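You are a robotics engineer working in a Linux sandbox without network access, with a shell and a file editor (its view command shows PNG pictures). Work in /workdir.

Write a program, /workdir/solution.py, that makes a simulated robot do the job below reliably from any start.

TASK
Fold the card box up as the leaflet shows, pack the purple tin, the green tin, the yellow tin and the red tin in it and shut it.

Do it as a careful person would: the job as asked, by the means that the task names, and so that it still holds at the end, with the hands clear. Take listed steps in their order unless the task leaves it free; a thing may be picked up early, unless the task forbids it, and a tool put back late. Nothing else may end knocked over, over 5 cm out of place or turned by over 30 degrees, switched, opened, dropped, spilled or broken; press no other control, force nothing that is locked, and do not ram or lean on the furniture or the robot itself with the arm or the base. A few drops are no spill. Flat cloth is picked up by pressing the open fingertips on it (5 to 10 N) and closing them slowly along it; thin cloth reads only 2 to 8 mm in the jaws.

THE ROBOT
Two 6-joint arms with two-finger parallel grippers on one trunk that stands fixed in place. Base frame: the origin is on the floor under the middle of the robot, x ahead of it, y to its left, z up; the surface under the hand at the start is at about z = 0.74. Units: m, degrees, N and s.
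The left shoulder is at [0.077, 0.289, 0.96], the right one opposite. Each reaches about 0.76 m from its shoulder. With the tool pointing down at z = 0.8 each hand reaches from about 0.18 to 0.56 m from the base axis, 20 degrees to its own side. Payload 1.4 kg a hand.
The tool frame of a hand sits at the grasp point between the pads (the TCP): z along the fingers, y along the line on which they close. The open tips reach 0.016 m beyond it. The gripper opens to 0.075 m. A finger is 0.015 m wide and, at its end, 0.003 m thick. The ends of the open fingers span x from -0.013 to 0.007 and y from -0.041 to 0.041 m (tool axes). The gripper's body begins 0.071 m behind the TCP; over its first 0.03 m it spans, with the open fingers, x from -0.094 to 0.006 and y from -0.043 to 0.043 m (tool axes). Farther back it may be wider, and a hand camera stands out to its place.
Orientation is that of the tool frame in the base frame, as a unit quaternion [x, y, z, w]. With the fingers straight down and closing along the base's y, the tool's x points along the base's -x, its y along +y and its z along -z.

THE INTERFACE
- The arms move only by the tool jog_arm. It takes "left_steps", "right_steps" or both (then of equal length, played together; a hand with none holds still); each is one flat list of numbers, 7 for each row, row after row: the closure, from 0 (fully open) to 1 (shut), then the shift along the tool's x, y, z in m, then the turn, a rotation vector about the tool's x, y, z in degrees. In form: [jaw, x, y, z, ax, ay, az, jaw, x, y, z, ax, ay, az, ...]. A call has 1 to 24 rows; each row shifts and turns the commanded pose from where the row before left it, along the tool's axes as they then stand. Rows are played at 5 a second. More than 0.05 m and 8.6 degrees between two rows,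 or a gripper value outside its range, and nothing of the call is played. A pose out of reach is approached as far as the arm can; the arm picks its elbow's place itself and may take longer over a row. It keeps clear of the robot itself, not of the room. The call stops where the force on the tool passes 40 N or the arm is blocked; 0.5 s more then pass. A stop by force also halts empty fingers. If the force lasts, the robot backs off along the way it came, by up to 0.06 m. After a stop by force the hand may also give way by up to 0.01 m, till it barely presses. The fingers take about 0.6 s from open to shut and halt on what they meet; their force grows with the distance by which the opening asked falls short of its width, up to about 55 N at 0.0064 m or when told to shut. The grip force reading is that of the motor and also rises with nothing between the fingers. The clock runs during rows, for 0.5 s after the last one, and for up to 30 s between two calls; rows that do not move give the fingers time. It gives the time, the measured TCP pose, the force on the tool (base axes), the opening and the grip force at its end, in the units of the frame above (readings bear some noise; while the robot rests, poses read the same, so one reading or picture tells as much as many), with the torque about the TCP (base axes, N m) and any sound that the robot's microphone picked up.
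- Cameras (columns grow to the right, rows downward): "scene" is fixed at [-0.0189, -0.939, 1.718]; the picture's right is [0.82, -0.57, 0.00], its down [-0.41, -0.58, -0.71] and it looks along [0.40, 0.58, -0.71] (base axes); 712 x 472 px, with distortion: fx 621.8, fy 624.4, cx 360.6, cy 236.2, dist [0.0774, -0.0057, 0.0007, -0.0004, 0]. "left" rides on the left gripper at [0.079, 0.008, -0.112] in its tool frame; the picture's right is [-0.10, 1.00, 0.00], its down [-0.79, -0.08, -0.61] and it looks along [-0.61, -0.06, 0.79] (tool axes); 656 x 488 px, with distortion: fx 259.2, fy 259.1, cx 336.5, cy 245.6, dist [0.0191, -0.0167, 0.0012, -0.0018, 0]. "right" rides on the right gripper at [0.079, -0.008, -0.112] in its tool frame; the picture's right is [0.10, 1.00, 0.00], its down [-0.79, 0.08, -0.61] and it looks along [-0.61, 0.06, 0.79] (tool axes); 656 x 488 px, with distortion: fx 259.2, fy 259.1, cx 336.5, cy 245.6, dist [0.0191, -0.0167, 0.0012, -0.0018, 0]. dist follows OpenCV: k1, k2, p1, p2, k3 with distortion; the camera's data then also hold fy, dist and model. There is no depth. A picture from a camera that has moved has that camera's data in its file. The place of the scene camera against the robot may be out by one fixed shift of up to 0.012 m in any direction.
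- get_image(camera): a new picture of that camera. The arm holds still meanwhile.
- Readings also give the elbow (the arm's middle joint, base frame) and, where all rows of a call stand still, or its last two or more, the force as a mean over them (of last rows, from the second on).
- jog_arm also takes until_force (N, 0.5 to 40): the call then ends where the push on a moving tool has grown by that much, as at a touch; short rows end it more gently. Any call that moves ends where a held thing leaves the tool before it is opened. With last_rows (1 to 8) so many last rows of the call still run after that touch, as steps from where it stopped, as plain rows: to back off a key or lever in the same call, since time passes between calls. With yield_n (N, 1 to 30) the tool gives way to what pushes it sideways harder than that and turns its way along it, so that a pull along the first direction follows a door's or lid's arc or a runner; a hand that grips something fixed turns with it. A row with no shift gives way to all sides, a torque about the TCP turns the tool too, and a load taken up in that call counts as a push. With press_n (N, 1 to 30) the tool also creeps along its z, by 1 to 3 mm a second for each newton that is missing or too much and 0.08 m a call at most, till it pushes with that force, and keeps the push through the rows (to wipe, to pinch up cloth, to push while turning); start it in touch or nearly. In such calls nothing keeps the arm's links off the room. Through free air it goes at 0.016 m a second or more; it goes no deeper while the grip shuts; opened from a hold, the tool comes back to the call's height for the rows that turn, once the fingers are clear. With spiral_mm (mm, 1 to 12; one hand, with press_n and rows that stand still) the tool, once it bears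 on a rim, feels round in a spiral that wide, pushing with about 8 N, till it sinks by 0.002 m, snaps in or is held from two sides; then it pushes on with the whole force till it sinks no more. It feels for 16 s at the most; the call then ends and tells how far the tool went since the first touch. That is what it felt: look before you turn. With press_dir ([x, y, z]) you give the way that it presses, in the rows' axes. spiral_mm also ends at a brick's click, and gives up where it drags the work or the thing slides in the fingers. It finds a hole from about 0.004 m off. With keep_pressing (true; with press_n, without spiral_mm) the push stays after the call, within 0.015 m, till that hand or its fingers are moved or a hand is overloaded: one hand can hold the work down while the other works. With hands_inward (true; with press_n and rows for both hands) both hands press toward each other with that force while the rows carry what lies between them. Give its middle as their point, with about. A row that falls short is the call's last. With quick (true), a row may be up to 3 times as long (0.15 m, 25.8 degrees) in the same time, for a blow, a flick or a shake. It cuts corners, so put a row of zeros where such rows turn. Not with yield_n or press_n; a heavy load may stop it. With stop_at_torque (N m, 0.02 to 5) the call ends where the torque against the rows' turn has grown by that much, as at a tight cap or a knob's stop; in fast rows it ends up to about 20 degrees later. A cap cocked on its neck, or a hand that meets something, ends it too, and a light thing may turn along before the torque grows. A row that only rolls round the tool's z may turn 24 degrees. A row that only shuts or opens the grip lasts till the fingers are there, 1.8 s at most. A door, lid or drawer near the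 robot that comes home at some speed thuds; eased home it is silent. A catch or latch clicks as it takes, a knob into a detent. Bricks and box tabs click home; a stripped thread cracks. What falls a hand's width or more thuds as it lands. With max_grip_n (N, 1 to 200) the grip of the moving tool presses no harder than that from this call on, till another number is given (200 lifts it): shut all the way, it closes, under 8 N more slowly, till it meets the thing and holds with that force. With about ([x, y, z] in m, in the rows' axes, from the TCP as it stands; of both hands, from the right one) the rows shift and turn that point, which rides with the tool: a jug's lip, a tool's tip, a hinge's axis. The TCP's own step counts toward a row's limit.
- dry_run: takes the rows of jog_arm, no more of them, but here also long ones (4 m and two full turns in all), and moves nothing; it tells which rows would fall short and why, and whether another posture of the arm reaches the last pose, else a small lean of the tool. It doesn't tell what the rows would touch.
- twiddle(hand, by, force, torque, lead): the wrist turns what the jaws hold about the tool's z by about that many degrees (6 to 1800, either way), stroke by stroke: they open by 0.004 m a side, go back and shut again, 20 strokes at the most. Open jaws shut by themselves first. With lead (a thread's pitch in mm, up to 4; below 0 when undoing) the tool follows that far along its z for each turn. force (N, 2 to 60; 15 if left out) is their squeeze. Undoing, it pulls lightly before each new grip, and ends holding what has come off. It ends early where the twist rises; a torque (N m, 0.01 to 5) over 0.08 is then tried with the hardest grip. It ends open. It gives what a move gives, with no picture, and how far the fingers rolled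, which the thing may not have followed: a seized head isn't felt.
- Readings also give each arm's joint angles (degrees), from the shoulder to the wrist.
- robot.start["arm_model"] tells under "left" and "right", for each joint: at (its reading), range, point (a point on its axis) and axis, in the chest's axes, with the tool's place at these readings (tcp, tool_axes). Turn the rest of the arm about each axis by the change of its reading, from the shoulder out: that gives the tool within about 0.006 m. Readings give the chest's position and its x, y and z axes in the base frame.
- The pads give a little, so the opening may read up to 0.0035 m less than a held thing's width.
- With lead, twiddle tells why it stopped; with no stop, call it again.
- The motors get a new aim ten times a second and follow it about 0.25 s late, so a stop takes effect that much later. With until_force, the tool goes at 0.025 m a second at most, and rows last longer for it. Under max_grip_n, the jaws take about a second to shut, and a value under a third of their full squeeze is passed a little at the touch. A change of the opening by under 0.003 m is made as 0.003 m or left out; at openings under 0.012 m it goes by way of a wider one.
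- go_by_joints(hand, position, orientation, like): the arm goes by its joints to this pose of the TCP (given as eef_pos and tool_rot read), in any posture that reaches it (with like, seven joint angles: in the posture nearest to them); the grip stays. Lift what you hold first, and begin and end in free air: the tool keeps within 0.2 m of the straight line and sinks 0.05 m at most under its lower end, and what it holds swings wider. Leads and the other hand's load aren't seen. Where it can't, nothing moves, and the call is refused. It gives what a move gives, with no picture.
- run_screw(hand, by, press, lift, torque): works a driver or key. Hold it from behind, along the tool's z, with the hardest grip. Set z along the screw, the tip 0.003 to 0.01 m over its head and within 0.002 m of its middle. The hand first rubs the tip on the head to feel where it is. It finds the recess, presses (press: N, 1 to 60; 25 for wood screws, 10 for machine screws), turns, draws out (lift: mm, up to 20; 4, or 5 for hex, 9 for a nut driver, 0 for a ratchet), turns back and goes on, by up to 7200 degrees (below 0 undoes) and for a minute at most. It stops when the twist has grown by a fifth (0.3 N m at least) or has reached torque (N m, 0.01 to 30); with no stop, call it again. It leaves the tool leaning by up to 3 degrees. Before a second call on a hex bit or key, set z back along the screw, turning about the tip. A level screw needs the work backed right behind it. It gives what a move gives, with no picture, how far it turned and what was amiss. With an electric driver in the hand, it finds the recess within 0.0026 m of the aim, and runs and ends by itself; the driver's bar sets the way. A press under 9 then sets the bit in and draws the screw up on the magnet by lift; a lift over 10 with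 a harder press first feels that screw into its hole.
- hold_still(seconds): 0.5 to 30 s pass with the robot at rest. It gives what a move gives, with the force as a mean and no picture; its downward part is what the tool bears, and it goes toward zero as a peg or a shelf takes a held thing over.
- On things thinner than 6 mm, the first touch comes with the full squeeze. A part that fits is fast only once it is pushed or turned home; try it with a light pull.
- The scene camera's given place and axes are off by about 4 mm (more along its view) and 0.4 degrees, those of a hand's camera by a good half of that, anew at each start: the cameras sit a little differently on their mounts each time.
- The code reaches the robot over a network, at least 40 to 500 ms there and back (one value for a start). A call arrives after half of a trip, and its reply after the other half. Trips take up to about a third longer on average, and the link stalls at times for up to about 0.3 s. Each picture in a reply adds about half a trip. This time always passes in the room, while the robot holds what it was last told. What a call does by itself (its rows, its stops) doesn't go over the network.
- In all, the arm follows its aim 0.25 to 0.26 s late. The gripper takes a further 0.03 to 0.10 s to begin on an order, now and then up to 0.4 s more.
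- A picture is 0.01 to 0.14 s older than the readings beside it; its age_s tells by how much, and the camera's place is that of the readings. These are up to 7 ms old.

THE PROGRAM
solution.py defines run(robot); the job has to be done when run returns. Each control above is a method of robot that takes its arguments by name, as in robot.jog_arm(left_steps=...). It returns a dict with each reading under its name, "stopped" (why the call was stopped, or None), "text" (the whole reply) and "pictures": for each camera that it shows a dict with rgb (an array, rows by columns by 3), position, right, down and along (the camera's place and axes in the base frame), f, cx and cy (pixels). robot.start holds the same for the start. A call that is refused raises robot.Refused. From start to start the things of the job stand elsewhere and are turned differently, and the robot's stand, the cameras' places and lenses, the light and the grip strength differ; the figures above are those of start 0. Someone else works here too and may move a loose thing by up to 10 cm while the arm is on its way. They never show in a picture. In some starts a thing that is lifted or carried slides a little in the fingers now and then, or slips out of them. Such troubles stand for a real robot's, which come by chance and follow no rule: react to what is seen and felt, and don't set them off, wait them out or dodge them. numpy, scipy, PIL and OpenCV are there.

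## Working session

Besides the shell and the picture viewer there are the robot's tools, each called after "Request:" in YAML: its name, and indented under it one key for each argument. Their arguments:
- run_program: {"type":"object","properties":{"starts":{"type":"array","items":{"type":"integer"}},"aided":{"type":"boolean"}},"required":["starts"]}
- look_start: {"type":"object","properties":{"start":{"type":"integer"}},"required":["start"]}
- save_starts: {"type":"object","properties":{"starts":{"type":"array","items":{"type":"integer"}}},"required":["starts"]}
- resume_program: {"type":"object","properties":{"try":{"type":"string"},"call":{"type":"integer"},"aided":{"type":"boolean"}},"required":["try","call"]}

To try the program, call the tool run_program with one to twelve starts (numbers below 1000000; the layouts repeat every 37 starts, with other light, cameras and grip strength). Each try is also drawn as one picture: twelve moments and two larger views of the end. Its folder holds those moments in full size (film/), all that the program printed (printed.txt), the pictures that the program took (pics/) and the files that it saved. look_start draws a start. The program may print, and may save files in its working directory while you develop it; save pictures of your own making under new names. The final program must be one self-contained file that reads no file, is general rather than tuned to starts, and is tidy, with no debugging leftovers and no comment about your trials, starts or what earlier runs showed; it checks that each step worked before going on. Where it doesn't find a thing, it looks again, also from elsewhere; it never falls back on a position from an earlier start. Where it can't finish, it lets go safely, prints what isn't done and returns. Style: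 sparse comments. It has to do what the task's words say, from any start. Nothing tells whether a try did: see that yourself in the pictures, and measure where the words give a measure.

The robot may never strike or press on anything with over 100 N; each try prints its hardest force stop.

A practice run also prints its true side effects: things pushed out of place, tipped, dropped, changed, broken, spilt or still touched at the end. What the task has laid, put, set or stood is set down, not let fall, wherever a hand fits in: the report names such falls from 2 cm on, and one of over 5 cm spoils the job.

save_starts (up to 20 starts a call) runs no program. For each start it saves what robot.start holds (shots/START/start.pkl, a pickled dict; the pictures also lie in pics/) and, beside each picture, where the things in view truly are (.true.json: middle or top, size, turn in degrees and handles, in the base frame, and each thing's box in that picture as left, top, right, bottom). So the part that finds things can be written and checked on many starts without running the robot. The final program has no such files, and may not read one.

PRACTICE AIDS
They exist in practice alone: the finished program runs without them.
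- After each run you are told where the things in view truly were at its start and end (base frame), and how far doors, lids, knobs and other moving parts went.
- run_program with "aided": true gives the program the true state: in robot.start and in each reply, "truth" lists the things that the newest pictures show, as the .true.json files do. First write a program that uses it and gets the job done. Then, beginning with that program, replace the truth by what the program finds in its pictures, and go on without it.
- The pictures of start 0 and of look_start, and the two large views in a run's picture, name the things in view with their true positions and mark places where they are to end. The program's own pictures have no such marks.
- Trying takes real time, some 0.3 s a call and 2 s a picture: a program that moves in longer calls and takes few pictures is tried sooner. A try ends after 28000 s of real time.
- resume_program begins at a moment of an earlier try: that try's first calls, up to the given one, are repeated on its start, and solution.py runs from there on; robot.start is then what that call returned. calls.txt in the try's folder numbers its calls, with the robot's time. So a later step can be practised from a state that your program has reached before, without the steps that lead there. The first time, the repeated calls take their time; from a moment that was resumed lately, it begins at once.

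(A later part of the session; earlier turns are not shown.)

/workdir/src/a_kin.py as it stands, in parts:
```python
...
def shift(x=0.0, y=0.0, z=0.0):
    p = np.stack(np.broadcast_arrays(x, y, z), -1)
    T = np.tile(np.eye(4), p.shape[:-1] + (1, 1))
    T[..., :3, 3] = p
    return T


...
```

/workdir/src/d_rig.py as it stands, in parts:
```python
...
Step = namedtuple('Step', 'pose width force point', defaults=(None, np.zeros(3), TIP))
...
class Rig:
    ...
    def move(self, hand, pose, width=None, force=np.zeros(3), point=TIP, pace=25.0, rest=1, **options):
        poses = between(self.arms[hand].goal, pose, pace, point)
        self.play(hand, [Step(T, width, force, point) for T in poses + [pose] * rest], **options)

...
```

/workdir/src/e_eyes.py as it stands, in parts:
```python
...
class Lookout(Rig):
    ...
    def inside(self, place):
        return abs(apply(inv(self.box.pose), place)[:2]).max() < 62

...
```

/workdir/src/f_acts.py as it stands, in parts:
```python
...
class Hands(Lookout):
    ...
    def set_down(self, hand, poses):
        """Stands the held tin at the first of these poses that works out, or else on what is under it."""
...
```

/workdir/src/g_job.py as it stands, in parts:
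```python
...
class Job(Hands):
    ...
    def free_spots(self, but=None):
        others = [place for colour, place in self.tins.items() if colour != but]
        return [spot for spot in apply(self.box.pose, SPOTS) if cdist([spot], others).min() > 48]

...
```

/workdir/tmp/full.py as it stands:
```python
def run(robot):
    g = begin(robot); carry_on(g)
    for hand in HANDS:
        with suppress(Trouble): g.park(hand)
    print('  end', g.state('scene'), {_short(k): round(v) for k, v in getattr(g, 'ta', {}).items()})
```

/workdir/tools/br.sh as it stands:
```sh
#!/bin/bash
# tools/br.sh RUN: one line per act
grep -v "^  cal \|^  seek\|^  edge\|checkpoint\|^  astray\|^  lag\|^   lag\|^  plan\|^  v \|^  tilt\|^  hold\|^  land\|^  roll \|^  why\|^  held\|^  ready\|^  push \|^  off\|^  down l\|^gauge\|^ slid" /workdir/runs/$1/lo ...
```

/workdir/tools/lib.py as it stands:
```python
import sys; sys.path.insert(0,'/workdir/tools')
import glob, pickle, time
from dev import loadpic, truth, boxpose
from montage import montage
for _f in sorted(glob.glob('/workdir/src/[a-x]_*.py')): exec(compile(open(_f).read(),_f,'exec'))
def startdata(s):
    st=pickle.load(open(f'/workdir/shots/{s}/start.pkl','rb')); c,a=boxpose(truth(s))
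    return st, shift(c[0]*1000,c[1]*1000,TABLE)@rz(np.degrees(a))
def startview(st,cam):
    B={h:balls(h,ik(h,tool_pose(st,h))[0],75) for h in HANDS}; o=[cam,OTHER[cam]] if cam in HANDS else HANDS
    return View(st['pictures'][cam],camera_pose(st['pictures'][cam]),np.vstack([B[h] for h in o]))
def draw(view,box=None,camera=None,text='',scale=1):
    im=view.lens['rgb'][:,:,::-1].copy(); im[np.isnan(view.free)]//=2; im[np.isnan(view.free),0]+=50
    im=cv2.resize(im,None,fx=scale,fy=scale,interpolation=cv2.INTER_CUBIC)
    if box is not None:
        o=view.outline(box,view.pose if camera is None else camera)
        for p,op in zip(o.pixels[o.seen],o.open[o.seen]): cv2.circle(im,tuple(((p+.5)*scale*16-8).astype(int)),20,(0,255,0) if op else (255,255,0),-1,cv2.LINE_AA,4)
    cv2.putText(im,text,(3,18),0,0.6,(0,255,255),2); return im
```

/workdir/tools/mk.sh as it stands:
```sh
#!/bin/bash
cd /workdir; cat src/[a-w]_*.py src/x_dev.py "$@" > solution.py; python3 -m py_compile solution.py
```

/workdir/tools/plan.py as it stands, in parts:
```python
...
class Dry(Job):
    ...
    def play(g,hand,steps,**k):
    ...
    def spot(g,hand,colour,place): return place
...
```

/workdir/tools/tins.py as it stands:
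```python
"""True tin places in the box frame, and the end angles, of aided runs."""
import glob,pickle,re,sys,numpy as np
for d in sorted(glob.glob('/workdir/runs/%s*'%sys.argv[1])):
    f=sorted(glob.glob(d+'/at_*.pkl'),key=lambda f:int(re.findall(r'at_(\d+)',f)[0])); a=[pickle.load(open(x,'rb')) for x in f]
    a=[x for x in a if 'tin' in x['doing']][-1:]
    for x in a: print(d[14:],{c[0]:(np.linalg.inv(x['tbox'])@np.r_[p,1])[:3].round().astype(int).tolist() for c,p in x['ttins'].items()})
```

View /workdir/runs/110_start130/film.png

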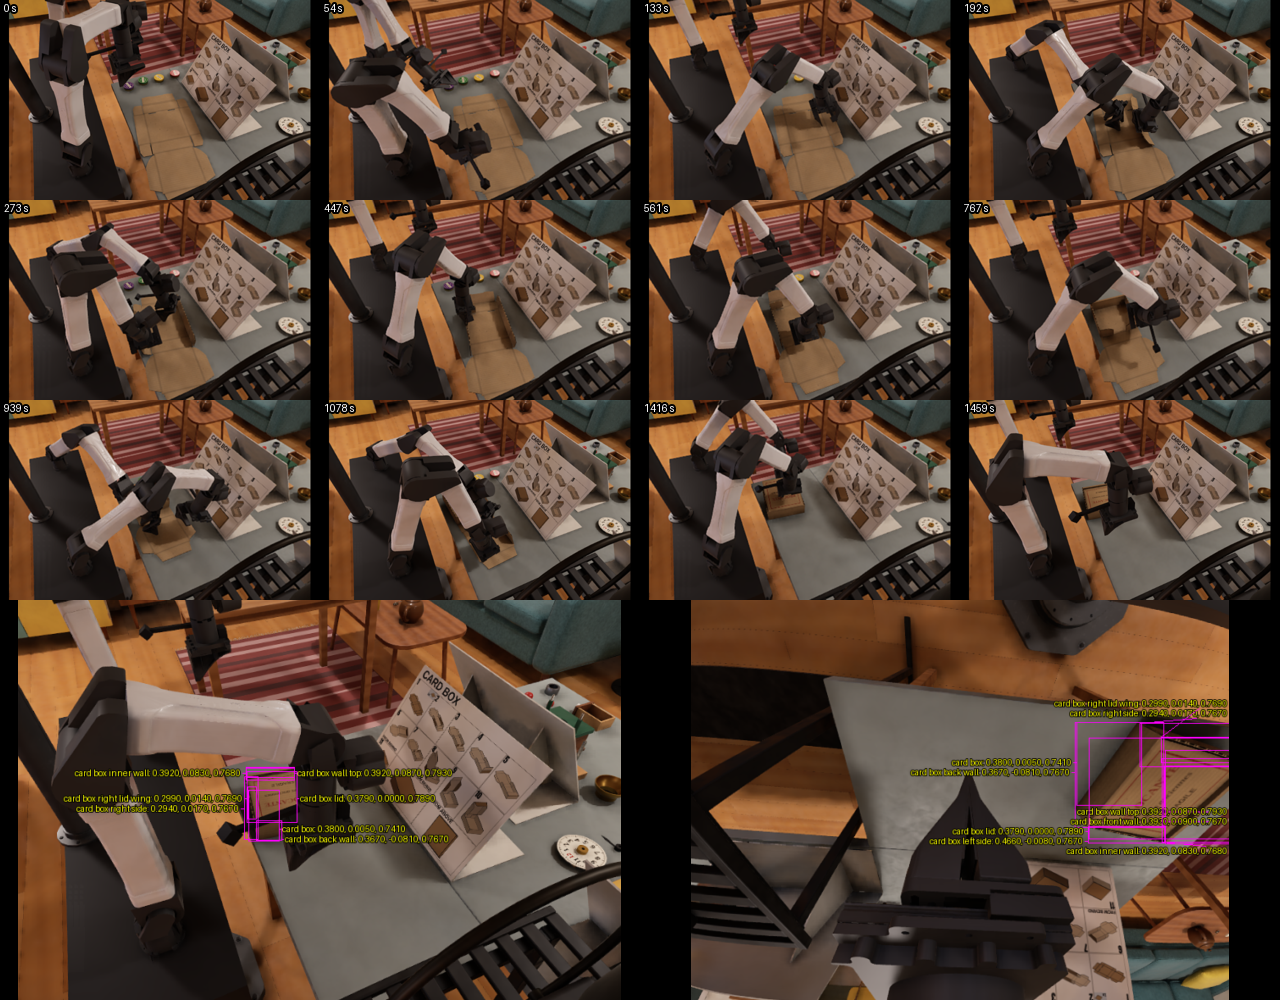

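```bash
cd /workdir; tools/e <<'E'
sub('g','''            """A tin that has come down out of place may stay there if it leaves room for the others."""
            left = sum(not self.inside(place) for place in self.tins.values())
            return self.inside(self.tins[colour]) and (len(self.free_spots()) >= left or self.setbacks > 2)
''','''            """A tin that has slipped into the box is set down anew, unless it cannot be had."""
            left = sum(not self.inside(place) for place in self.tins.values())
            return self.inside(self.tins[colour]) and (colour == self.stood and len(self.free_spots()) >= left or self.setbacks > 3)
''')
sub('g',"partial(self.pack, colour), check, 7,","partial(self.pack, colour), check, 8,")
sub('f','''        del self.tins[colour]
        start = shift(*(self.spot(hand, colour, place) - place)) @ start
        self.move(hand, start, pace=10, rest=3)
        self.play(hand, [Step(start, 0)] * 7, max_grip_n=25)
        self.set_down(hand, [end, start, start])
''','''        del self.tins[colour]
        start, self.stood = shift(*(self.spot(hand, colour, place) - place)) @ start, None
        self.move(hand, start, pace=10, rest=3)
        self.play(hand, [Step(start, 0)] * 7, max_grip_n=25)
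        self.set_down(hand, [end, start, start])
        self.stood = colour
''')
sub('f','''    def ground(self, name):''','''    stood = None

    def ground(self, name):''')
E
tools/mk.sh tmp/full.py; ls runs/110_start130/at_*.pkl | tr '\n' ' '; cat tools/plan.py | head -70
```

```text
runs/110_start130/at_102.pkl runs/110_start130/at_123.pkl runs/110_start130/at_156.pkl runs/110_start130/at_180.pkl runs/110_start130/at_206.pkl runs/110_start130/at_233.pkl runs/110_start130/at_270.pkl runs/110_start130/at_369.pkl runs/110_start130/at_399.pkl runs/110_start130/at_42.pkl runs/110_start130/at_427.pkl runs/110_start130/at_461.pkl runs/110_start130/at_480.pkl runs/110_start130/at_503.pkl runs/110_start130/at_543.pkl runs/110_start130/at_575.pkl runs/110_start130/at_604.pkl runs/110_start130/at_628.pkl runs/110_start130/at_655.pkl runs/110_start130/at_67.pkl runs/110_start130/at_688.pkl runs/110_start130/at_705.pkl runs/110_start130/at_721.pkl runs/110_start130/at_739.pkl runs/110_start130/at_765.pkl runs/110_start130/at_822.pkl """Kinematic mock: python3 tools/plan.py [-v] starts..."""
exec(open('/workdir/tools/lib.py').read())
ROOM=pickle.load(open('/workdir/tmp/leaflets.pkl','rb'))
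import builtins,traceback
class Dry(Job):
    talk=False
    def __init__(g,s):
        st,B=startdata(s); Job.__init__(g,type('R',(),{'start':st,'Refused':KeyError})); L,(near,left,right)=ROOM[s]; T=truth(s); g.log=[]
        G=shift(-11,-5); g.box=Box(G@B)
        if s==26: L=shift(642,-75,TABLE)
        left=round((left-22)/50)*50+22 if s not in(26,24,19) else right+745; near=near if near>100 else 120 if s==12 else 170
        g.top=np.array([(near,left-745),(L[0,3],left)])+G[:2,3]; g.fixtures.update(leaflet=leaflet_solid(G@L),wall=wall_solid(left-770))
        g.tins={c:apply(G,np.array(T[c+' tin']['centre'])*1000-[0,0,10]) for c in HUES}; g.block={h:0 for h in HANDS}; g.worst={}; g.heard=''; g.rows=0
        if os.environ.get('TIGHT'): g.fixtures['leaflet']=leaflet_solid(shift(-4)@G@L); g.top[0,1]+=85
        for h in HANDS:
            a=g.arms[h]; a.q=a.aim=a.solve(shift(280,330*SIDE[h],960)@DOWN)[0]; a.command=fk(h,a.q)
    def call(g,*a,**k): return {}
    def play(g,hand,steps,**k):
        if not steps: return
        a=g.arms[hand]; fn=[f.name for f in traceback.extract_stack()]; act=[n for n in fn if n in('pry','sweep','fold_ear','roll_front','latch','fold_back','press_flat','carry','bring','shut','inspect','withdraw')][-1:]
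        if 'max_grip_n' in k: g.block[hand]=0 if k['max_grip_n']>100 else dict(pry=65,bring=54,carry=4).get(act[0],9)
        qs=[];ls=[];ws=[]
        for s in steps:
            g.rows+=len(list(a.rows(s))); q=a.solve(s.pose)[0]; qs.append(q); ls.append(a.loaded(q,s.force,s.point)); a.width=max(a.gape,g.block[hand]); ws.append(a.width)
        a.q=a.aim+FLEX*(compliance(hand,a.aim,s.point)@s.force); a.force=s.force*1.0
        qs,ls,ws=map(np.array,(qs,ls,ws)); c=a.balls(qs,ws)
        m=dict(reach=min(reach(qs).min(),reach(ls).min()),trunk=g.off_trunk(hand,ls,ws).min(),arm=g.room(hand,np.stack([c,balls(hand,ls,ws)],1)[...,BULKY,:]).min())
        for n,solid in (g.fixtures|{n:tin_solid(p) for n,p in g.tins.items()}).items():
            if n not in('table','board'): m[n]=(np.where(REAL,distance(solid,c)-RADII,99).min()-2)/10
        for n,v in m.items():
            key=(act[0] if act else '')+('/go' if 'travel' in fn else '')+':'+n+hand[0].upper()
            if v<min(0,g.worst.get(key,0)): g.worst[key]=v
        if act==['roll_front']: g.heard+='click click'
    def travel(g,hand,way,width=None):
        if way is not None:
            a=g.arms[hand]; P=np.array([a.goal]+way); d=np.r_[0,np.cumsum(norm(np.diff(P[:,:3,3],axis=0),axis=1))]; G=g.gaps(a.balls(a.solve(P)[0],max(a.gape if width is None else width,a.width)),g.box)
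            m=np.min([v for n,v in G.items() if n not in g.fixtures],(0,2))[(d>50)&(d<d[-1]-50)]
            if len(m) and m.min()<16: g.worst['fly'+hand[0].upper()]=m.min()
        Job.travel(g,hand,way,width)
    def land(g,hand,pose,point=None): g.move(hand,shift(z=-3)@pose); g.move(hand,pose); return 0
    def look(g,hand): return np.eye(4)
    def inspect(g,*scans):
        A=g.box.angles
        for n in [n for s in scans for n in s][:1]:
            if A[n]>20 and n in('near side','far side','inner','tuck','near wing','far wing'): A[n]=85 if 'side' in n else 96 if 'wing' in n else 46 if n=='inner' else 60
        hand,q=g.vantage([n for s in scans for n in s],[])
        try: g.go(hand,g.arms[hand].true(q))
        except Trouble as t: g.log.append('I!')
    def spot(g,hand,colour,place): return place
    def find_tin(g,colour,**k): raise Trouble('lost tin')
    def checkpoint(g,n):
        if g.worst: g.log.append('{%s %s}'%(code(n),' '.join('%s%.1f'%kv for kv in g.worst.items()))); g.worst={}
    def planned(g,what,score,cost,text):
        if getattr(g,'quiet',0): return
        if score<0.3 or cost>1.6: g.log.append(code(what)+('!' if score<0.05 else ':%.1f'%score+('c%.1f'%cost if cost>1 else '')))
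        if g.talk: builtins.print('  plan',what,'%.2f cost %.2f'%(score,cost),text)
    def perform(g,act):
        f=getattr(act,'func',None); Job.perform(g,act)
        if f==g.carry: g.log.append('->%.0f,%.0f,%.0f'%(*g.box.pose[:2,3],yaw_of(g.box.pose)))
        if f==g.fetch: g.log.append('F%s%.0f,%.0f'%(act.args[0][0],*g.tins[act.args[0]][:2]))
def code(what):
    w=what.split(); return ('p' if w[0]=='start' else '')+''.join(x[0] for x in w[2:]).upper()
if __name__=='__main__':
    args=sys.argv[1:]; Dry.talk='-v' in args
    if not Dry.talk: print=lambda *a,**k:(g.log.append('[%s]'%a[0][-45:]) if ': ' in str(a[0]) else g.log.append('r'+a[2][4:]) if a[0]=='  route' else None)
    else: Dry.explain=0.3
    for s in [int(a) for a in args if a!='-v']:
        g=Dry(s); t=time.process_time(); B=g.box.pose
        try:
            for step in g.steps(): step()
```

Request:
run_program:
  starts: [197,131,132,133,136,138,139]
  aided: true

```text
start 197: the program ran to its end; ended at 2000 s after 934 calls; force stops 0; side effects: none; picture: runs/111_start197/film.png
truly, at the start (base frame, m): card box middle [0.255, -0.097, 0.741], turned 172.0 degrees; purple tin middle [0.21, 0.165, 0.75], turned 78.0 degrees; card box inside top [0.254, -0.099, 0.743], turned 172.0 degrees; green tin middle [0.291, 0.19, 0.75], turned -104.0 degrees; yellow tin middle [0.379, 0.204, 0.75], turned -84.0 degrees; red tin middle [0.467, 0.204, 0.75], turned 150.0 degrees; card box left side middle [0.366, -0.113, 0.741], turned to 0.0 degrees (shut 90.0, open 0.0); card box left front ear middle [0.382, -0.002, 0.741], turned to -0.0 degrees (shut 90.0, open 0.0); card box front wall middle [0.271, 0.014, 0.741], turned to -0.0 degrees (shut 90.0, open 0.0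); card box left back ear middle [0.349, -0.224, 0.741], turned to 0.0 degrees (shut 90.0, open 0.0); card box wall top middle [0.275, 0.043, 0.741], turned to -0.0 degrees (shut 90.0, open 0.0); card box back wall middle [0.239, -0.208, 0.741], turned to -0.0 degrees (shut 90.0, open 0.0); card box inner wall middle [0.279, 0.071, 0.741], turned to -0.0 degrees (shut 90.0, open 0.0); box leaflet middle [0.58, -0.073, 0.873], turned -93.0 degrees; card box right side middle [0.144, -0.081, 0.741], turned to -0.0 degrees (shut 90.0, open 0.0); card box right front ear middle [0.16, 0.03, 0.741], turned to -0.0 degrees (shut 90.0, open 0.0)
truly, at the end (base frame, m): card box middle [0.38, 0.005, 0.741], turned -179.0 degrees; card box right back ear middle [0.323, -0.08, 0.767], turned to 89.5 degrees (shut 90.0, open 0.0); card box wall top middle [0.378, 0.088, 0.793], turned to 90.1 degrees (shut 90.0, open 0.0); card box back wall middle [0.381, -0.083, 0.767], turned to 87.7 degrees (shut 90.0, open 0.0); card box front wall middle [0.378, 0.092, 0.767], turned to 89.4 degrees (shut 90.0, open 0.0); card box inner wall middle [0.378, 0.085, 0.767], turned to 89.1 degrees (shut 90.0, open 0.0); card box lid flap middle [0.378, 0.08, 0.765], turned to 85.1 degrees (shut 90.0, open 0.0); card box lid middle [0.38, -0.002, 0.789], turned to 94.6 degrees (shut 90.0, open 0.0); card box right lid wing middle [0.299, -0.001, 0.769], turned to 93.0 degrees (shut 90.0, open 0.0); card box right side middle [0.293, 0.003, 0.767], turned to 89.6 degrees (shut 90.0, open 0.0); box leaflet middle [0.58, -0.073, 0.873], turned -93.0 degrees; bronze sculpture middle [0.237, -0.703, 1.132], turned 180.0 degrees; card box left side middle [0.466, 0.007, 0.767], turned to 89.7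 degrees (shut 90.0, open 0.0)
truly, parts that move: card box left side turns from 90 (shut) to 0 (open) degrees: 0 at the start, 0 to 141.6 on the way, 89.7 at the end; card box left front ear turns from 90 (shut) to 0 (open) degrees: -0 at the start, -14.5 to 159.2 on the way, 89.6 at the end; card box front wall turns from 90 (shut) to 0 (open) degrees: -0 at the start, -1.9 to 90.6 on the way, 89.4 at the end; card box left back ear turns from 90 (shut) to 0 (open) degrees: 0 at the start, -14.5 to 157.6 on the way, 84.2 at the end; card box wall top turns from 90 (shut) to 0 (open) degrees: -0 at the start, -0 to 94 on the way, 90.1 at the end; card box back wall turns from 90 (shut) to 0 (open) degrees: -0 at the start, -0.5 to 91.2 on the way, 87.7 at the end; card box inner wall turns from 90 (shut) to 0 (open) degrees: -0 at the start, -0 to 125.3 on the way, 89.1 at the end; card box right side turns from 90 (shut) to 0 (open) degrees: -0 at the start, -0 to 144.5 on the way, 89.6 at the end

start 131: the program ran to its end; ended at 1429 s after 825 calls; force stops 0; side effects: none; picture: runs/111_start131/film.png
truly, at the start (base frame, m): card box middle [0.366, -0.117, 0.741], turned -176.0 degrees; purple tin middle [0.248, 0.085, 0.75], turned -77.0 degrees; card box inside top [0.366, -0.119, 0.743], turned -176.0 degrees; green tin middle [0.429, 0.174, 0.75], turned 26.0 degrees; yellow tin middle [0.339, 0.136, 0.75], turned 117.0 degrees; red tin middle [0.51, 0.133, 0.75], turned -87.0 degrees; card box back wall middle [0.374, -0.229, 0.741], turned to -0.0 degrees (shut 90.0, open 0.0); card box right side middle [0.254, -0.126, 0.741], turned to 0.0 degrees (shut 90.0, open 0.0); card box left side middle [0.478, -0.109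, 0.741], turned to 0.0 degrees (shut 90.0, open 0.0); card box right back ear middle [0.262, -0.237, 0.741], turned to 0.0 degrees (shut 90.0, open 0.0); card box left back ear middle [0.486, -0.221, 0.741], turned to 0.0 degrees (shut 90.0, open 0.0); card box front wall middle [0.357, -0.005, 0.741], turned to -0.0 degrees (shut 90.0, open 0.0); card box lid middle [0.382, -0.336, 0.741], turned to 0.0 degrees (shut 90.0, open 0.0); card box wall top middle [0.355, 0.023, 0.741], turned to -0.0 degrees (shut 90.0, open 0.0); card box right front ear middle [0.246, -0.013, 0.741], turned to -0.0 degrees (shut 90.0, open 0.0); box leaflet middle [0.625, -0.154, 0.873], turned -92.0 degrees
truly, at the end (base frame, m): card box middle [0.391, -0.009, 0.741], turned 177.0 degrees; card box inside top [0.391, -0.011, 0.743], turned 177.0 degrees; card box right back ear middle [0.329, -0.089, 0.767], turned to 89.5 degrees (shut 90.0, open 0.0); card box back wall middle [0.387, -0.096, 0.767], turned to 87.6 degrees (shut 90.0, open 0.0); card box wall top middle [0.396, 0.075, 0.793], turned to 90.5 degrees (shut 90.0, open 0.0); card box front wall middle [0.396, 0.078, 0.767], turned to 89.4 degrees (shut 90.0, open 0.0); card box inner wall middle [0.396, 0.071, 0.767], turned to 88.7 degrees (shut 90.0, open 0.0); card box lid flap middle [0.396, 0.066, 0.77], turned to 86.8 degrees (shut 90.0, open 0.0); card box lid middle [0.391, -0.016, 0.792], turned to 92.9 degrees (shut 90.0, open 0.0); card box right lid wing middle [0.311, -0.008, 0.772], turned to 93.8 degrees (shut 90.0, open 0.0); card box right side middle [0.305, -0.004, 0.767], turned to 89.8 degrees (shut 90.0, open 0.0); box leaflet middle [0.625, -0.154, 0.873], turned -92.0 degrees; card box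 left lid wing middle [0.472, -0.017, 0.772], turned to 93.8 degrees (shut 90.0, open 0.0); card box left side middle [0.478, -0.014, 0.767], turned to 89.8 degrees (shut 90.0, open 0.0)
truly, parts that move: card box back wall turns from 90 (shut) to 0 (open) degrees: -0 at the start, -0 to 90.8 on the way, 87.6 at the end; card box right side turns from 90 (shut) to 0 (open) degrees: 0 at the start, 0 to 147.5 on the way, 89.8 at the end; card box left side turns from 90 (shut) to 0 (open) degrees: 0 at the start, 0 to 146.5 on the way, 89.8 at the end; card box right back ear turns from 90 (shut) to 0 (open) degrees: 0 at the start, -29.6 to 154.9 on the way, 89.5 at the end; card box left back ear turns from 90 (shut) to 0 (open) degrees: 0 at the start, -27.9 to 160.3 on the way, 85 at the end; card box front wall turns from 90 (shut) to 0 (open) degrees: -0 at the start, -0.1 to 90.6 on the way, 89.4 at the end; card box lid turns from 90 (shut) to 0 (open) degrees: 0 at the start, -2.5 to 94.6 on the way, 92.9 at the end; card box wall top turns from 90 (shut) to 0 (open) degrees: -0 at the start, -0 to 92.6 on the way, 90.5 at the end

start 132: the program ran to its end; ended at 1641 s after 913 calls; force stops 1, the hardest at 40 N; side effects: none; picture: runs/111_start132/film.png
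truly, at the start (base frame, m): card box middle [0.358, -0.096, 0.741], turned 159.0 degrees; purple tin middle [0.281, 0.138, 0.75], turned 93.0 degrees; card box inside top [0.358, -0.098, 0.743], turned 159.0 degrees; green tin middle [0.401, 0.207, 0.75], turned -34.0 degrees; yellow tin middle [0.488, 0.161, 0.75], turned 174.0 degrees; red tin middle [0.573, 0.131, 0.75], turned -87.0 degrees; card box right side middle [0.254, -0.056, 0.741], turned to -0.0 degrees (shut 90.0, open 0.0); card box front wall middle [0.399, 0.009, 0.741], turned to -0.0 degrees (shut 90.0, open 0.0); card box right front ear middle [0.295, 0.049, 0.741], turned to -0.0 degrees (shut 90.0, open 0.0); card box wall top middle [0.409, 0.035, 0.741], turned to -0.0 degrees (shut 90.0, open 0.0); card box back wall middle [0.318, -0.201, 0.741], turned to -0.0 degrees (shut 90.0, open 0.0); card box right back ear middle [0.213, -0.16, 0.741], turned to 0.0 degrees (shut 90.0, open 0.0); card box left side middle [0.463, -0.137, 0.741], turned to -0.0 degrees (shut 90.0, open 0.0); card box inner wall middle [0.42, 0.062, 0.741], turned to -0.0 degrees (shut 90.0, open 0.0); card box left front ear middle [0.503, -0.032, 0.741], turned to -0.0 degrees (shut 90.0, open 0.0); card box left back ear middle [0.422, -0.241, 0.741], turned to 0.0 degrees (shut 90.0, open 0.0)
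truly, at the end (base frame, m): card box inside top [0.397, 0.017, 0.743], turned 174.0 degrees; card box right front ear middle [0.35, 0.108, 0.767], turned to 89.6 degrees (shut 90.0, open 0.0); card box wall top middle [0.407, 0.101, 0.792], turned to 92.9 degrees (shut 90.0, open 0.0); card box front wall middle [0.407, 0.105, 0.767], turned to 89.5 degrees (shut 90.0, open 0.0); card box inner wall middle [0.406, 0.098, 0.767], turned to 86.3 degrees (shut 90.0, open 0.0); card box lid flap middle [0.406, 0.093, 0.765], turned to 85.1 degrees (shut 90.0, open 0.0); card box back wall middle [0.388, -0.069, 0.767], turned to 87.7 degrees (shut 90.0, open 0.0); card box right side middle [0.311, 0.028, 0.767], turned to 89.6 degrees (shut 90.0, open 0.0); card box right lid wing middle [0.317, 0.023, 0.769], turned to 93.2 degrees (shut 90.0, open 0.0); card box lid middle [0.397, 0.011, 0.789], turned to 94.6 degrees (shut 90.0, open 0.0); bronze sculpture middle [0.337, -0.703, 1.132], turned 180.0 degrees; card box left lid wing middle [0.478, 0.005, 0.769], turned to 92.8 degrees (shut 90.0, open 0.0); card box left side middle [0.484, 0.009, 0.767], turned to 89.6 degrees (shut 90.0, open 0.0)
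truly, parts that move: card box right side turns from 90 (shut) to 0 (open) degrees: -0 at the start, -0 to 144.2 on the way, 89.6 at the end; card box front wall turns from 90 (shut) to 0 (open) degrees: -0 at the start, -11.4 to 90.6 on the way, 89.5 at the end; card box right front ear turns from 90 (shut) to 0 (open) degrees: -0 at the start, -7.1 to 155.8 on the way, 89.6 at the end; card box wall top turns from 90 (shut) to 0 (open) degrees: -0 at the start, -0 to 94.8 on the way, 92.9 at the end; card box back wall turns from 90 (shut) to 0 (open) degrees: -0 at the start, -0.3 to 90.7 on the way, 87.7 at the end; card box right back ear turns from 90 (shut) to 0 (open) degrees: 0 at the start, -21.4 to 157 on the way, 89.5 at the end; card box left side turns from 90 (shut) to 0 (open) degrees: -0 at the start, -0 to 146 on the way, 89.6 at the end; card box inner wall turns from 90 (shut) to 0 (open) degrees: -0 at the start, -0.1 to 125.6 on the way, 86.3 at the end
STOP right stopped in row 4 (right hand): the force on the tool passed its limit at 40 N (the readings are from after the stop); the commanded pose is now the me
fold the far side: the right arm was stopped
fold the near front ear: the left hand is held up
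pack the purple tin: the purple tin is not where it should be
pack the green tin: the tin is not in the fingers
pack the red tin: the red tin is not where it should be

start 133: the program ran to its end; ended at 1608 s after 838 calls; force stops 1, the hardest at 40 N; side effects: none; picture: runs/111_start133/film.png
truly, at the start (base frame, m): card box middle [0.45, -0.247, 0.741], turned 170.0 degrees; purple tin middle [0.335, 0.06, 0.75], turned -64.0 degrees; card box inside top [0.45, -0.248, 0.743], turned 170.0 degrees; green tin middle [0.519, 0.039, 0.75], turned -77.0 degrees; yellow tin middle [0.315, -0.028, 0.75], turned -75.0 degrees; red tin middle [0.621, 0.006, 0.75], turned -110.0 degrees; card box right side middle [0.34, -0.228, 0.741], turned to 0.0 degrees (shut 90.0, open 0.0); card box right back ear middle [0.321, -0.338, 0.741], turned to 0.0 degrees (shut 90.0, open 0.0); card box right front ear middle [0.359, -0.117, 0.741], turned to -0.0 degrees (shut 90.0, open 0.0); card box back wall middle [0.431, -0.357, 0.741], turned to -0.0 degrees (shut 90.0, open 0.0); card box front wall middle [0.47, -0.136, 0.741], turned to -0.0 degrees (shut 90.0, open 0.0); card box wall top middle [0.475, -0.108, 0.741], turned to -0.0 degrees (shut 90.0, open 0.0); card box right lid wing middle [0.312, -0.449, 0.741], turned to 0.0 degrees (shut 90.0, open 0.0); card box inner wall middle [0.479, -0.08, 0.741], turned to -0.0 degrees (shut 90.0, open 0.0); card box lid middle [0.413, -0.463, 0.741], turned to 0.0 degrees (shut 90.0, open 0.0); card box left side middle [0.561, -0.266, 0.741], turned to 0.0 degrees (shut 90.0, open 0.0)
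truly, at the end (base frame, m): card box middle [0.437, 0.029, 0.741], turned 175.0 degrees; card box right front ear middle [0.386, 0.117, 0.767], turned to 89.6 degrees (shut 90.0, open 0.0); card box wall top middle [0.444, 0.112, 0.793], turned to 86.4 degrees (shut 90.0, open 0.0); card box front wall middle [0.444, 0.116, 0.767], turned to 89.5 degrees (shut 90.0, open 0.0); card box inner wall middle [0.443, 0.108, 0.768], turned to 92.7 degrees (shut 90.0, open 0.0); card box lid flap middle [0.443, 0.104, 0.766], turned to 85.5 degrees (shut 90.0, open 0.0); card box right back ear middle [0.372, -0.05, 0.767], turned to 89.5 degrees (shut 90.0, open 0.0); card box back wall middle [0.43, -0.058, 0.767], turned to 87.7 degrees (shut 90.0, open 0.0); card box right side middle [0.35, 0.036, 0.767], turned to 89.6 degrees (shut 90.0, open 0.0); card box right lid wing middle [0.357, 0.031, 0.77], turned to 96.4 degrees (shut 90.0, open 0.0); card box lid middle [0.436, 0.022, 0.79], turned to 94.2 degrees (shut 90.0, open 0.0); card box left side middle [0.523, 0.022, 0.767], turned to 90.3 degrees (shut 90.0, open 0.0); box leaflet middle [0.721, -0.266, 0.873], turned -92.0 degrees
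truly, parts that move: card box right side turns from 90 (shut) to 0 (open) degrees: 0 at the start, 0 to 148.5 on the way, 89.6 at the end; card box right back ear turns from 90 (shut) to 0 (open) degrees: 0 at the start, -34.5 to 155.4 on the way, 89.5 at the end; card box right front ear turns from 90 (shut) to 0 (open) degrees: -0 at the start, -34.6 to 155.4 on the way, 89.6 at the end; card box back wall turns from 90 (shut) to 0 (open) degrees: -0 at the start, -0.2 to 91.2 on the way, 87.7 at the end; card box front wall turns from 90 (shut) to 0 (open) degrees: -0 at the start, -0.1 to 90.6 on the way, 89.5 at the end; card box wall top turns from 90 (shut) to 0 (open) degrees: -0 at the start, -0 to 87.6 on the way, 86.4 at the end; card box right lid wing turns from 90 (shut) to 0 (open) degrees: 0 at the start, 0 to 172 on the way, 96.4 at the end; card box inner wall turns from 90 (shut) to 0 (open) degrees: -0 at the start, -0 to 124.5 on the way, 92.7 at the end
STOP left stopped in row 2 (left hand): the force on the tool passed its limit at 40 N (the readings are from after the stop); the commanded pose is now the mea
fold the front wall: the left arm was stopped

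start 136: the program ran to its end; ended at 1381 s after 793 calls; force stops 0; side effects: none; picture: runs/111_start136/film.png
truly, at the start (base frame, m): card box middle [0.421, -0.101, 0.741], turned 177.0 degrees; purple tin middle [0.257, 0.149, 0.75], turned 165.0 degrees; card box inside top [0.421, -0.103, 0.743], turned 177.0 degrees; green tin middle [0.373, 0.134, 0.75], turned -86.0 degrees; yellow tin middle [0.483, 0.139, 0.75], turned -76.0 degrees; red tin middle [0.573, 0.177, 0.75], turned -53.0 degrees; card box right side middle [0.309, -0.096, 0.741], turned to 0.0 degrees (shut 90.0, open 0.0); card box right front ear middle [0.314, 0.017, 0.741], turned to -0.0 degrees (shut 90.0, open 0.0); card box inner wall middle [0.429, 0.068, 0.741], turned to -0.0 degrees (shut 90.0, open 0.0); card box wall top middle [0.428, 0.04, 0.741], turned to -0.0 degrees (shut 90.0, open 0.0); card box right back ear middle [0.303, -0.207, 0.741], turned to 0.0 degrees (shut 90.0, open 0.0); card box front wall middle [0.426, 0.011, 0.741], turned to -0.0 degrees (shut 90.0, open 0.0); card box back wall middle [0.415, -0.213, 0.741], turned to -0.0 degrees (shut 90.0, open 0.0); card box left front ear middle [0.538, 0.006, 0.741], turned to -0.0 degrees (shut 90.0, open 0.0); card box right lid wing middle [0.308, -0.319, 0.741], turned to 0.0 degrees (shut 90.0, open 0.0); card box left side middle [0.533, -0.107, 0.741], turned to 0.0 degrees (shut 90.0, open 0.0)
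truly, at the end (base frame, m): card box middle [0.384, -0.003, 0.741], turned 175.0 degrees; card box right back ear middle [0.319, -0.081, 0.767], turned to 89.5 degrees (shut 90.0, open 0.0); card box right front ear middle [0.334, 0.085, 0.767], turned to 89.6 degrees (shut 90.0, open 0.0); card box back wall middle [0.376, -0.09, 0.767], turned to 87.7 degrees (shut 90.0, open 0.0); card box wall top middle [0.391, 0.081, 0.792], turned to 90.6 degrees (shut 90.0, open 0.0); card box front wall middle [0.391, 0.084, 0.767], turned to 89.4 degrees (shut 90.0, open 0.0); card box inner wall middle [0.391, 0.077, 0.767], turned to 88.6 degrees (shut 90.0, open 0.0); card box lid middle [0.383, -0.01, 0.789], turned to 94.6 degrees (shut 90.0, open 0.0); card box right lid wing middle [0.303, 0.0, 0.769], turned to 94.4 degrees (shut 90.0, open 0.0); card box right side middle [0.298, 0.005, 0.767], turned to 90.1 degrees (shut 90.0, open 0.0); card box left side middle [0.47, -0.01, 0.767], turned to 89.8 degrees (shut 90.0, open 0.0)
truly, parts that move: card box right side turns from 90 (shut) to 0 (open) degrees: 0 at the start, 0 to 145.6 on the way, 90.1 at the end; card box right front ear turns from 90 (shut) to 0 (open) degrees: -0 at the start, -25.3 to 155.8 on the way, 89.6 at the end; card box inner wall turns from 90 (shut) to 0 (open) degrees: -0 at the start, -0 to 122.9 on the way, 88.6 at the end; card box wall top turns from 90 (shut) to 0 (open) degrees: -0 at the start, -0 to 94.8 on the way, 90.6 at the end; card box right back ear turns from 90 (shut) to 0 (open) degrees: 0 at the start, -25.3 to 159.2 on the way, 89.5 at the end; card box front wall turns from 90 (shut) to 0 (open) degrees: -0 at the start, -0.1 to 90.6 on the way, 89.4 at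 the end; card box back wall turns from 90 (shut) to 0 (open) degrees: -0 at the start, -0.2 to 91.2 on the way, 87.7 at the end; card box left front ear turns from 90 (shut) to 0 (open) degrees: -0 at the start, -20.2 to 157.1 on the way, 89.6 at the end
pack the green tin: the green tin is not where it should be

start 138: the program ran to its end; ended at 1652 s after 850 calls; force stops 0; side effects: none; picture: runs/111_start138/film.png
truly, at the start (base frame, m): card box middle [0.42, -0.23, 0.741], turned 171.0 degrees; purple tin middle [0.286, 0.066, 0.75], turned -71.0 degrees; card box inside top [0.42, -0.232, 0.743], turned 171.0 degrees; green tin middle [0.373, 0.033, 0.75], turned -105.0 degrees; yellow tin middle [0.472, 0.028, 0.75], turned -80.0 degrees; red tin middle [0.573, 0.084, 0.75], turned 75.0 degrees; card box right side middle [0.31, -0.213, 0.741], turned to 0.0 degrees (shut 90.0, open 0.0); card box right front ear middle [0.327, -0.102, 0.741], turned to -0.0 degrees (shut 90.0, open 0.0); card box front wall middle [0.438, -0.12, 0.741], turned to -0.0 degrees (shut 90.0, open 0.0); card box wall top middle [0.443, -0.091, 0.741], turned to -0.0 degrees (shut 90.0, open 0.0); card box inner wall middle [0.447, -0.063, 0.741], turned to -0.0 degrees (shut 90.0, open 0.0); card box right back ear middle [0.292, -0.323, 0.741], turned to 0.0 degrees (shut 90.0, open 0.0); card box back wall middle [0.403, -0.341, 0.741], turned to -0.0 degrees (shut 90.0, open 0.0); card box left side middle [0.531, -0.248, 0.741], turned to 0.0 degrees (shut 90.0, open 0.0); card box left front ear middle [0.549, -0.137, 0.741], turned to -0.0 degrees (shut 90.0, open 0.0); card box left back ear middle [0.513, -0.358, 0.741], turned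 to 0.0 degrees (shut 90.0, open 0.0)
truly, at the end (base frame, m): card box middle [0.405, 0.027, 0.741], turned 177.0 degrees; card box inside top [0.405, 0.026, 0.743], turned 177.0 degrees; card box wall top middle [0.409, 0.111, 0.793], turned to 85.1 degrees (shut 90.0, open 0.0); card box front wall middle [0.41, 0.114, 0.767], turned to 89.5 degrees (shut 90.0, open 0.0); card box inner wall middle [0.409, 0.107, 0.768], turned to 94.1 degrees (shut 90.0, open 0.0); card box lid flap middle [0.409, 0.102, 0.765], turned to 85.4 degrees (shut 90.0, open 0.0); card box back wall middle [0.401, -0.06, 0.767], turned to 87.9 degrees (shut 90.0, open 0.0); card box right side middle [0.319, 0.032, 0.767], turned to 89.6 degrees (shut 90.0, open 0.0); card box right lid wing middle [0.325, 0.027, 0.769], turned to 96.0 degrees (shut 90.0, open 0.0); card box lid middle [0.405, 0.02, 0.789], turned to 94.4 degrees (shut 90.0, open 0.0); card box left lid wing middle [0.485, 0.019, 0.769], turned to 95.7 degrees (shut 90.0, open 0.0); card box left side middle [0.492, 0.023, 0.767], turned to 89.6 degrees (shut 90.0, open 0.0); box leaflet middle [0.681, -0.193, 0.873], turned -89.0 degrees
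truly, parts that move: card box right side turns from 90 (shut) to 0 (open) degrees: 0 at the start, 0 to 147.4 on the way, 89.6 at the end; card box right front ear turns from 90 (shut) to 0 (open) degrees: -0 at the start, -29.7 to 156.4 on the way, 89.6 at the end; card box front wall turns from 90 (shut) to 0 (open) degrees: -0 at the start, -0.1 to 90.6 on the way, 89.5 at the end; card box wall top turns from 90 (shut) to 0 (open) degrees: -0 at the start, -0 to 93.1 on the way, 85.1 at the end; card box inner wall turns from 90 (shut) to 0 (open) degrees: -0 at the start, -0.2 to 125.1 on the way, 94.1 at the end; card box right back ear turns from 90 (shut) to 0 (open) degrees: 0 at the start, -29.6 to 155.3 on the way, 89.9 at the end; card box back wall turns from 90 (shut) to 0 (open) degrees: -0 at the start, -0.4 to 91.1 on the way, 87.9 at the end; card box left side turns from 90 (shut) to 0 (open) degrees: 0 at the start, 0 to 144.9 on the way, 89.6 at the end

start 139: the program ran to its end; ended at 1363 s after 835 calls; force stops 0; side effects: none; picture: runs/111_start139/film.png
truly, at the start (base frame, m): card box middle [0.336, -0.104, 0.741], turned 178.0 degrees; purple tin middle [0.27, 0.135, 0.75], turned 162.0 degrees; card box inside top [0.336, -0.105, 0.743], turned 178.0 degrees; green tin middle [0.383, 0.21, 0.75], turned 148.0 degrees; yellow tin middle [0.475, 0.176, 0.75], turned -71.0 degrees; red tin middle [0.57, 0.206, 0.75], turned 136.0 degrees; card box right front ear middle [0.229, 0.013, 0.741], turned to -0.0 degrees (shut 90.0, open 0.0); card box front wall middle [0.341, 0.009, 0.741], turned to -0.0 degrees (shut 90.0, open 0.0); card box right side middle [0.224, -0.099, 0.741], turned to -0.0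 degrees (shut 90.0, open 0.0); card box wall top middle [0.342, 0.037, 0.741], turned to -0.0 degrees (shut 90.0, open 0.0); card box inner wall middle [0.343, 0.066, 0.741], turned to -0.0 degrees (shut 90.0, open 0.0); card box left front ear middle [0.452, 0.004, 0.741], turned to -0.0 degrees (shut 90.0, open 0.0); card box right back ear middle [0.22, -0.211, 0.741], turned to 0.0 degrees (shut 90.0, open 0.0); card box left side middle [0.448, -0.108, 0.741], turned to 0.0 degrees (shut 90.0, open 0.0); card box back wall middle [0.332, -0.216, 0.741], turned to -0.0 degrees (shut 90.0, open 0.0); card box left back ear middle [0.443, -0.22, 0.741], turned to 0.0 degrees (shut 90.0, open 0.0)
truly, at the end (base frame, m): card box middle [0.397, 0.04, 0.741], turned 176.0 degrees; card box inside top [0.397, 0.038, 0.743], turned 176.0 degrees; card box right front ear middle [0.345, 0.126, 0.767], turned to 89.6 degrees (shut 90.0, open 0.0); card box wall top middle [0.402, 0.123, 0.792], turned to 92.4 degrees (shut 90.0, open 0.0); card box front wall middle [0.402, 0.126, 0.767], turned to 89.5 degrees (shut 90.0, open 0.0); card box inner wall middle [0.402, 0.119, 0.767], turned to 86.8 degrees (shut 90.0, open 0.0); card box lid flap middle [0.402, 0.115, 0.765], turned to 85.3 degrees (shut 90.0, open 0.0); card box right back ear middle [0.334, -0.04, 0.767], turned to 89.5 degrees (shut 90.0, open 0.0); card box right side middle [0.31, 0.045, 0.767], turned to 89.6 degrees (shut 90.0, open 0.0); card box right lid wing middle [0.316, 0.04, 0.769], turned to 93.6 degrees (shut 90.0, open 0.0); card box back wall middle [0.391, -0.048, 0.767], turned to 87.8 degrees (shut 90.0, open 0.0); card box lid middle [0.397, 0.033, 0.789], turned to 94.5 degrees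 (shut 90.0, open 0.0); bronze sculpture middle [0.337, -0.703, 1.132], turned 180.0 degrees; card box left lid wing middle [0.477, 0.03, 0.769], turned to 94.2 degrees (shut 90.0, open 0.0); card box left side middle [0.483, 0.034, 0.767], turned to 89.6 degrees (shut 90.0, open 0.0)
truly, parts that move: card box right front ear turns from 90 (shut) to 0 (open) degrees: -0 at the start, -23.5 to 156.8 on the way, 89.6 at the end; card box front wall turns from 90 (shut) to 0 (open) degrees: -0 at the start, -0.1 to 90.6 on the way, 89.5 at the end; card box right side turns from 90 (shut) to 0 (open) degrees: -0 at the start, -0 to 144.8 on the way, 89.6 at the end; card box wall top turns from 90 (shut) to 0 (open) degrees: -0 at the start, -0 to 94.8 on the way, 92.4 at the end; card box inner wall turns from 90 (shut) to 0 (open) degrees: -0 at the start, -0 to 123.7 on the way, 86.8 at the end; card box left front ear turns from 90 (shut) to 0 (open) degrees: -0 at the start, -30 to 153.9 on the way, 89.6 at the end; card box right back ear turns from 90 (shut) to 0 (open) degrees: 0 at the start, -23.4 to 158.8 on the way, 89.5 at the end; card box left side turns from 90 (shut) to 0 (open) degrees: 0 at the start, 0 to 147.7 on the way, 89.6 at the end
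```

```bash
cd /workdir; for s in 197 131 132 133 136 138 139; do python3 tools/tins.py 111_start$s; done; for s in 131 133 138; do tools/br.sh 111_start$s "== fold the front wall" 110 | grep "front wall\|shut" ; done; grep -B10 -A3 "^STOP" runs/111_start132/log.txt | cut -c1-200;  grep -B4 -A3 "^STOP" runs/111_start133/log.txt | cut -c1-200
```

```text
111_start197 {'p': [-30, -39, 3], 'g': [-38, 26, 3], 'y': [33, 27, 3], 'r': [33, -36, 3]}
111_start131 {'p': [-35, -37, 3], 'g': [33, -34, 3], 'y': [36, 18, 12], 'r': [-40, 23, 3]}
111_start132 {'p': [-37, -40, 3], 'g': [35, 25, 3], 'y': [33, -37, 3], 'r': [-43, 25, 3]}
111_start133 {'p': [39, -40, 3], 'g': [-39, -38, 3], 'y': [-38, 30, 3], 'r': [35, 29, 3]}
111_start136 {'p': [-38, -38, 3], 'g': [-36, 27, 3], 'y': [34, 26, 3], 'r': [35, -38, 3]}
111_start138 {'p': [-37, -37, 3], 'g': [37, -35, 3], 'y': [32, 26, 3], 'r': [-36, 28, 3]}
111_start139 {'p': [39, -42, 3], 'g': [-37, -36, 3], 'y': [35, 26, 3], 'r': [-35, 29, 3]}
  look #46 right 49/50 fix [ 1.3 -0.4  0.7] d(-2 -0 0.1) 
  land right -5 F -0.7 -> -4.4 [-0.1  0.4 -1.8] sag -0.8
  u -18.4 [66. 66.  0. 66. 66. 65. 64. 60. 37.] d(-4 0 0.2) fs=12
  inspect #66 right 105/133 44/44 fix [-3.1  0.2 -0.2] d(-1 1 -0.1) fs=8/12 ffe=0/0 fbe=-0/0
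  checkpoint 66 cpu 24
== fold the far side
  plan start the far side 1.50 cost 0.00 right
  v 0 facing 1 cant 0 most 32
  look #68 right 46/47 fix [0.4 2.8 1.4] d(-1 -0 -0.0) 
  land right -8 F -1.1 -> -7.1 [ 1.3  0.  -2.1] sag 1.0
STOP right stopped in row 4 (right hand): the force on the tool passed its limit at 40 N (the readings are from after the stop); the commanded pose is now the measured one
  at call 84 ['perform1793', 'act1855', 'pry1360', 'bear1338'] q [ 35.  47.  97.  31.   9. -36.] now [ 34.  45.  96.  29.  17. -39.] trunk 8.66 F [-0.  1. -5.] w 57
fold the far side: the right arm was stopped
  astray right True [-0.1 -0.2 -0.  -0.7  1.5 -0.1]
  pressed [ -5.4 -69.1  56.6] [ -4.  -1. -35.]  d(1 2 0.4) 
  down 3 w 8.5 [  3.  -2. -20.] [ -4.  -1. -34.] 
  down 6 w 8.5 [  4.  -3. -27.] [ -2.  -0. -33.] 
  down 9 w 8.6 [  6.  -4. -29.] [ -3.  -0. -33.] 
STOP left stopped in row 2 (left hand): the force on the tool passed its limit at 40 N (the readings are from after the stop); the commanded pose is now the measured one
  at call 366 ['perform1793', 'act1893', 'roll_front1514', 'latch1538'] q [-50.  46.  95.  10. -14. -32.] now [-50.  46.  95.  11. -15. -31.] trunk 6.27 F [  4.  -3. -13.] w 17
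fold the front wall: the left arm was stopped
  astray left True [ 0.3 -1.1  0.7  0.   0.5  0.5]
```

```bash
cd /workdir; cat tools/tins.py; sed -n '/== pack the purple/,$p' runs/111_start131/log.txt | grep -v "astray\|checkpoint" | cut -c1-170 | head -70; ls runs/111_start131/see_0[78]*
```

```text
"""True tin places in the box frame, and the end angles, of aided runs."""
import glob,pickle,re,sys,numpy as np
for d in sorted(glob.glob('/workdir/runs/%s*'%sys.argv[1])):
    f=sorted(glob.glob(d+'/at_*.pkl'),key=lambda f:int(re.findall(r'at_(\d+)',f)[0])); a=[pickle.load(open(x,'rb')) for x in f]
    a=[x for x in a if 'tin' in x['doing']][-1:]
    for x in a: print(d[14:],{c[0]:(np.linalg.inv(x['tbox'])@np.r_[p,1])[:3].round().astype(int).tolist() for c,p in x['ttins'].items()})
== pack the purple tin
  plan move the purple tin 0.40 cost 0.08 right
  roll [60.] tilt [0] spin 30.0 to [-37. -36.   3.]
  tin purple 0.60 [-1.7  2.3]
  held w 54.2
  look #708 right 94/106 fix [-1.3  2.2 -0.7] d(-1 -0 0.2) front=79/89 top=87/91 fs=85/90
  land right -8 F -0.2 -> -7.3 [ 1.   0.8 -2.2] sag 3.2
  tin purple 0.69 [1.4 2.4]
== pack the green tin
  plan move the green tin 1.03 cost 0.38 left
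  roll [-45.] tilt [-30] spin 0.0 to [ 35. -36.   3.]
  tin green 0.40 [ 4.3 -3.5]
  held w 54.2
  look #726 left 85/130 fix [-1.1 -3.4 -0.9] d(-1 2 0.8) front=84/89 inner=93/89 fs=86/90
  land left -2.5 F -0.3 -> -5.4 [0.5 0.2 0.2] sag -0.9
  tin green 0.46 [ 4.7 -3.9]
== pack the yellow tin
  plan move the yellow tin 0.70 cost 0.38 right
  roll [82.5] tilt [-18] spin 0.0 to [35. 27.  3.]
  tin yellow 0.55 [0.2 7.4]
  held w 54.2
  look #742 right 65/92 fix [-3.1  2.7  1. ] d(2 1 0.3) front=83/89 fs=85/90
  land right -0.5 F -4.3 -> -8.2 [1.8 3.2 5.3] sag 4.5
  tin yellow 0.38 [-1.5  8.2]
== pack the red tin
  plan move the red tin 0.58 cost 0.16 left
  roll [-60.] tilt [0] spin -60.0 to [-37.  27.   3.]
  tin red 0.70 [2.3 1.3]
  held w 54.2
  look #757 left 86/114 fix [ 1.1 -2.3 -0.1] d(1 3 0.5) front=85/89 fs=85/90
  land left -5 F -0.2 -> -5.2 [ 1.  -2.2 -0.3] sag 1.1
  tin red 0.64 [1.8 1.2]
== shut the lid
  plan shut the lid 0.78 cost 0.10 work 1.02 hold 0.82 gap 0.78
  v [-20] roll [0] tilt [38] cant [0] L [0] [0] [0]
  look #768 right 188/227 fix [ 0.3  1.  -0.1] d(-0 2 0.6) front=82/89 top=87/91 fs=85/90
  look #770 left 163/187 fix [ 0.1  0.4 -0. ] d(-1 2 0.2) front=87/89 top=88/91 fs=86/90
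  swept l[-2. 88. 41.] F[ 0. -1.  0.] r[-20. -22.  78.] F[ 2.  1. -3.] d(-1 -1 0.3) back=90 nbe=90 front=90 lid=71 top=90
  ready l[ -0. 111.  59.] F[ 1. -1.  0.] r[-20. -21.  78.] F[ 1.  1. -1.] d(-1 -0 0.3) nbe=90 front=89 top=90
  push 2 l[ -1. 102.  60.] F[ 4. -2.  1.] r[-20. -21.  77.] F[-0.  2. -2.] d(-1 -0 0.3) nbe=90 front=89 top=90
  push 4 l[-1. 96. 58.] F[ 2. -5.  2.] r[-20. -21.  78.] F[-2.  3. -9.] d(-1 -0 0.3) nbe=90 front=89 top=90 tuck=69
  push 6 l[-2. 88. 56.] F[ 4. -6.  4.] r[-21. -21.  80.] F[ -1.   5. -12.] d(-1 -0 0.3) nbe=90 front=89 top=90 tuck=85
   lag left 0 [-1.  9. -3.] [ 3. -5.  2.]
  push 8 l[-1. 65. 62.] F[ 3. -5.  2.] r[-21. -21.  79.] F[-1.  4. -9.] d(-1 -0 0.3) nbe=90 front=89 top=90 tuck=115
   lag left 0 [-1.  9. -3.] [ 2. -4.  2.]
   lag left 2 [-1.  9. -3.] [ 1. -2.  2.]
  pushed l[-1. 68. 60.] F[-3. -1.  2.] r[-20. -20.  78.] F[-1.  2. -5.] d(-1 -0 0.3) nbe=90 front=89 top=90 tuck=112
  down l[-4. 76. 57.] F[-1. -2.  1.] r[-21. -21.  59.] F[ 0.  1. -5.] d(-2 -1 0.3) back=87 nbe=89 front=89 lid=90 top=90 tuck=90
  off l[ -1. 110.  59.] F[-3.  2.  0.] r[-21. -20.  59.] F[-0.  1. -2.] d(-2 -1 0.3) back=87 nbe=89 front=89 lid=90 top=90 tuck=89
  home l[ -2. 110.  59.] F[-2.  1.  1.] r[-22. -17.  53.] F[ -1.   2. -17.] d(-2 -1 0.3) nbe=90 front=89 lid=92 top=90 tuck=88
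  inspect #823 left 204/231 116/123 fix [-2.  -1.9  0.8] d(0 1 0.3) front=87/89 back=89/88 lid=90/93 tuck=91/87 nbe=84/90 fs=90/90~
  end d(0 1 0.3) nbe=90 lid=93 top=90 tuck=87 {'back': 88, 'ns': 90, 'fs': 90, 'nbe': 90, 'fbe': 85, 'front': 89, 'lid': 93, 'top': 90, 'nfe': 90, 'nw': 94, 'tuck': 87, '
runs/111_start131/see_0700.pkl
runs/111_start131/see_0703.pkl
runs/111_start131/see_0708.pkl
runs/111_start131/see_0718.pkl
runs/111_start131/see_0721.pkl
runs/111_start131/see_0726.pkl
runs/111_start131/see_0734.pkl
runs/111_start131/see_0737.pkl
runs/111_start131/see_0742.pkl
runs/111_start131/see_0749.pkl
runs/111_start131/see_0752.pkl
runs/111_start131/see_0757.pkl
runs/111_start131/see_0766.pkl
runs/111_start131/see_0768.pkl
runs/111_start131/see_0770.pkl
runs/111_start131/see_0823.pkl
```

```bash
cd /workdir; python3 tools/see.py 111_start131 742 749 766 768
```

```text
(no output)
```

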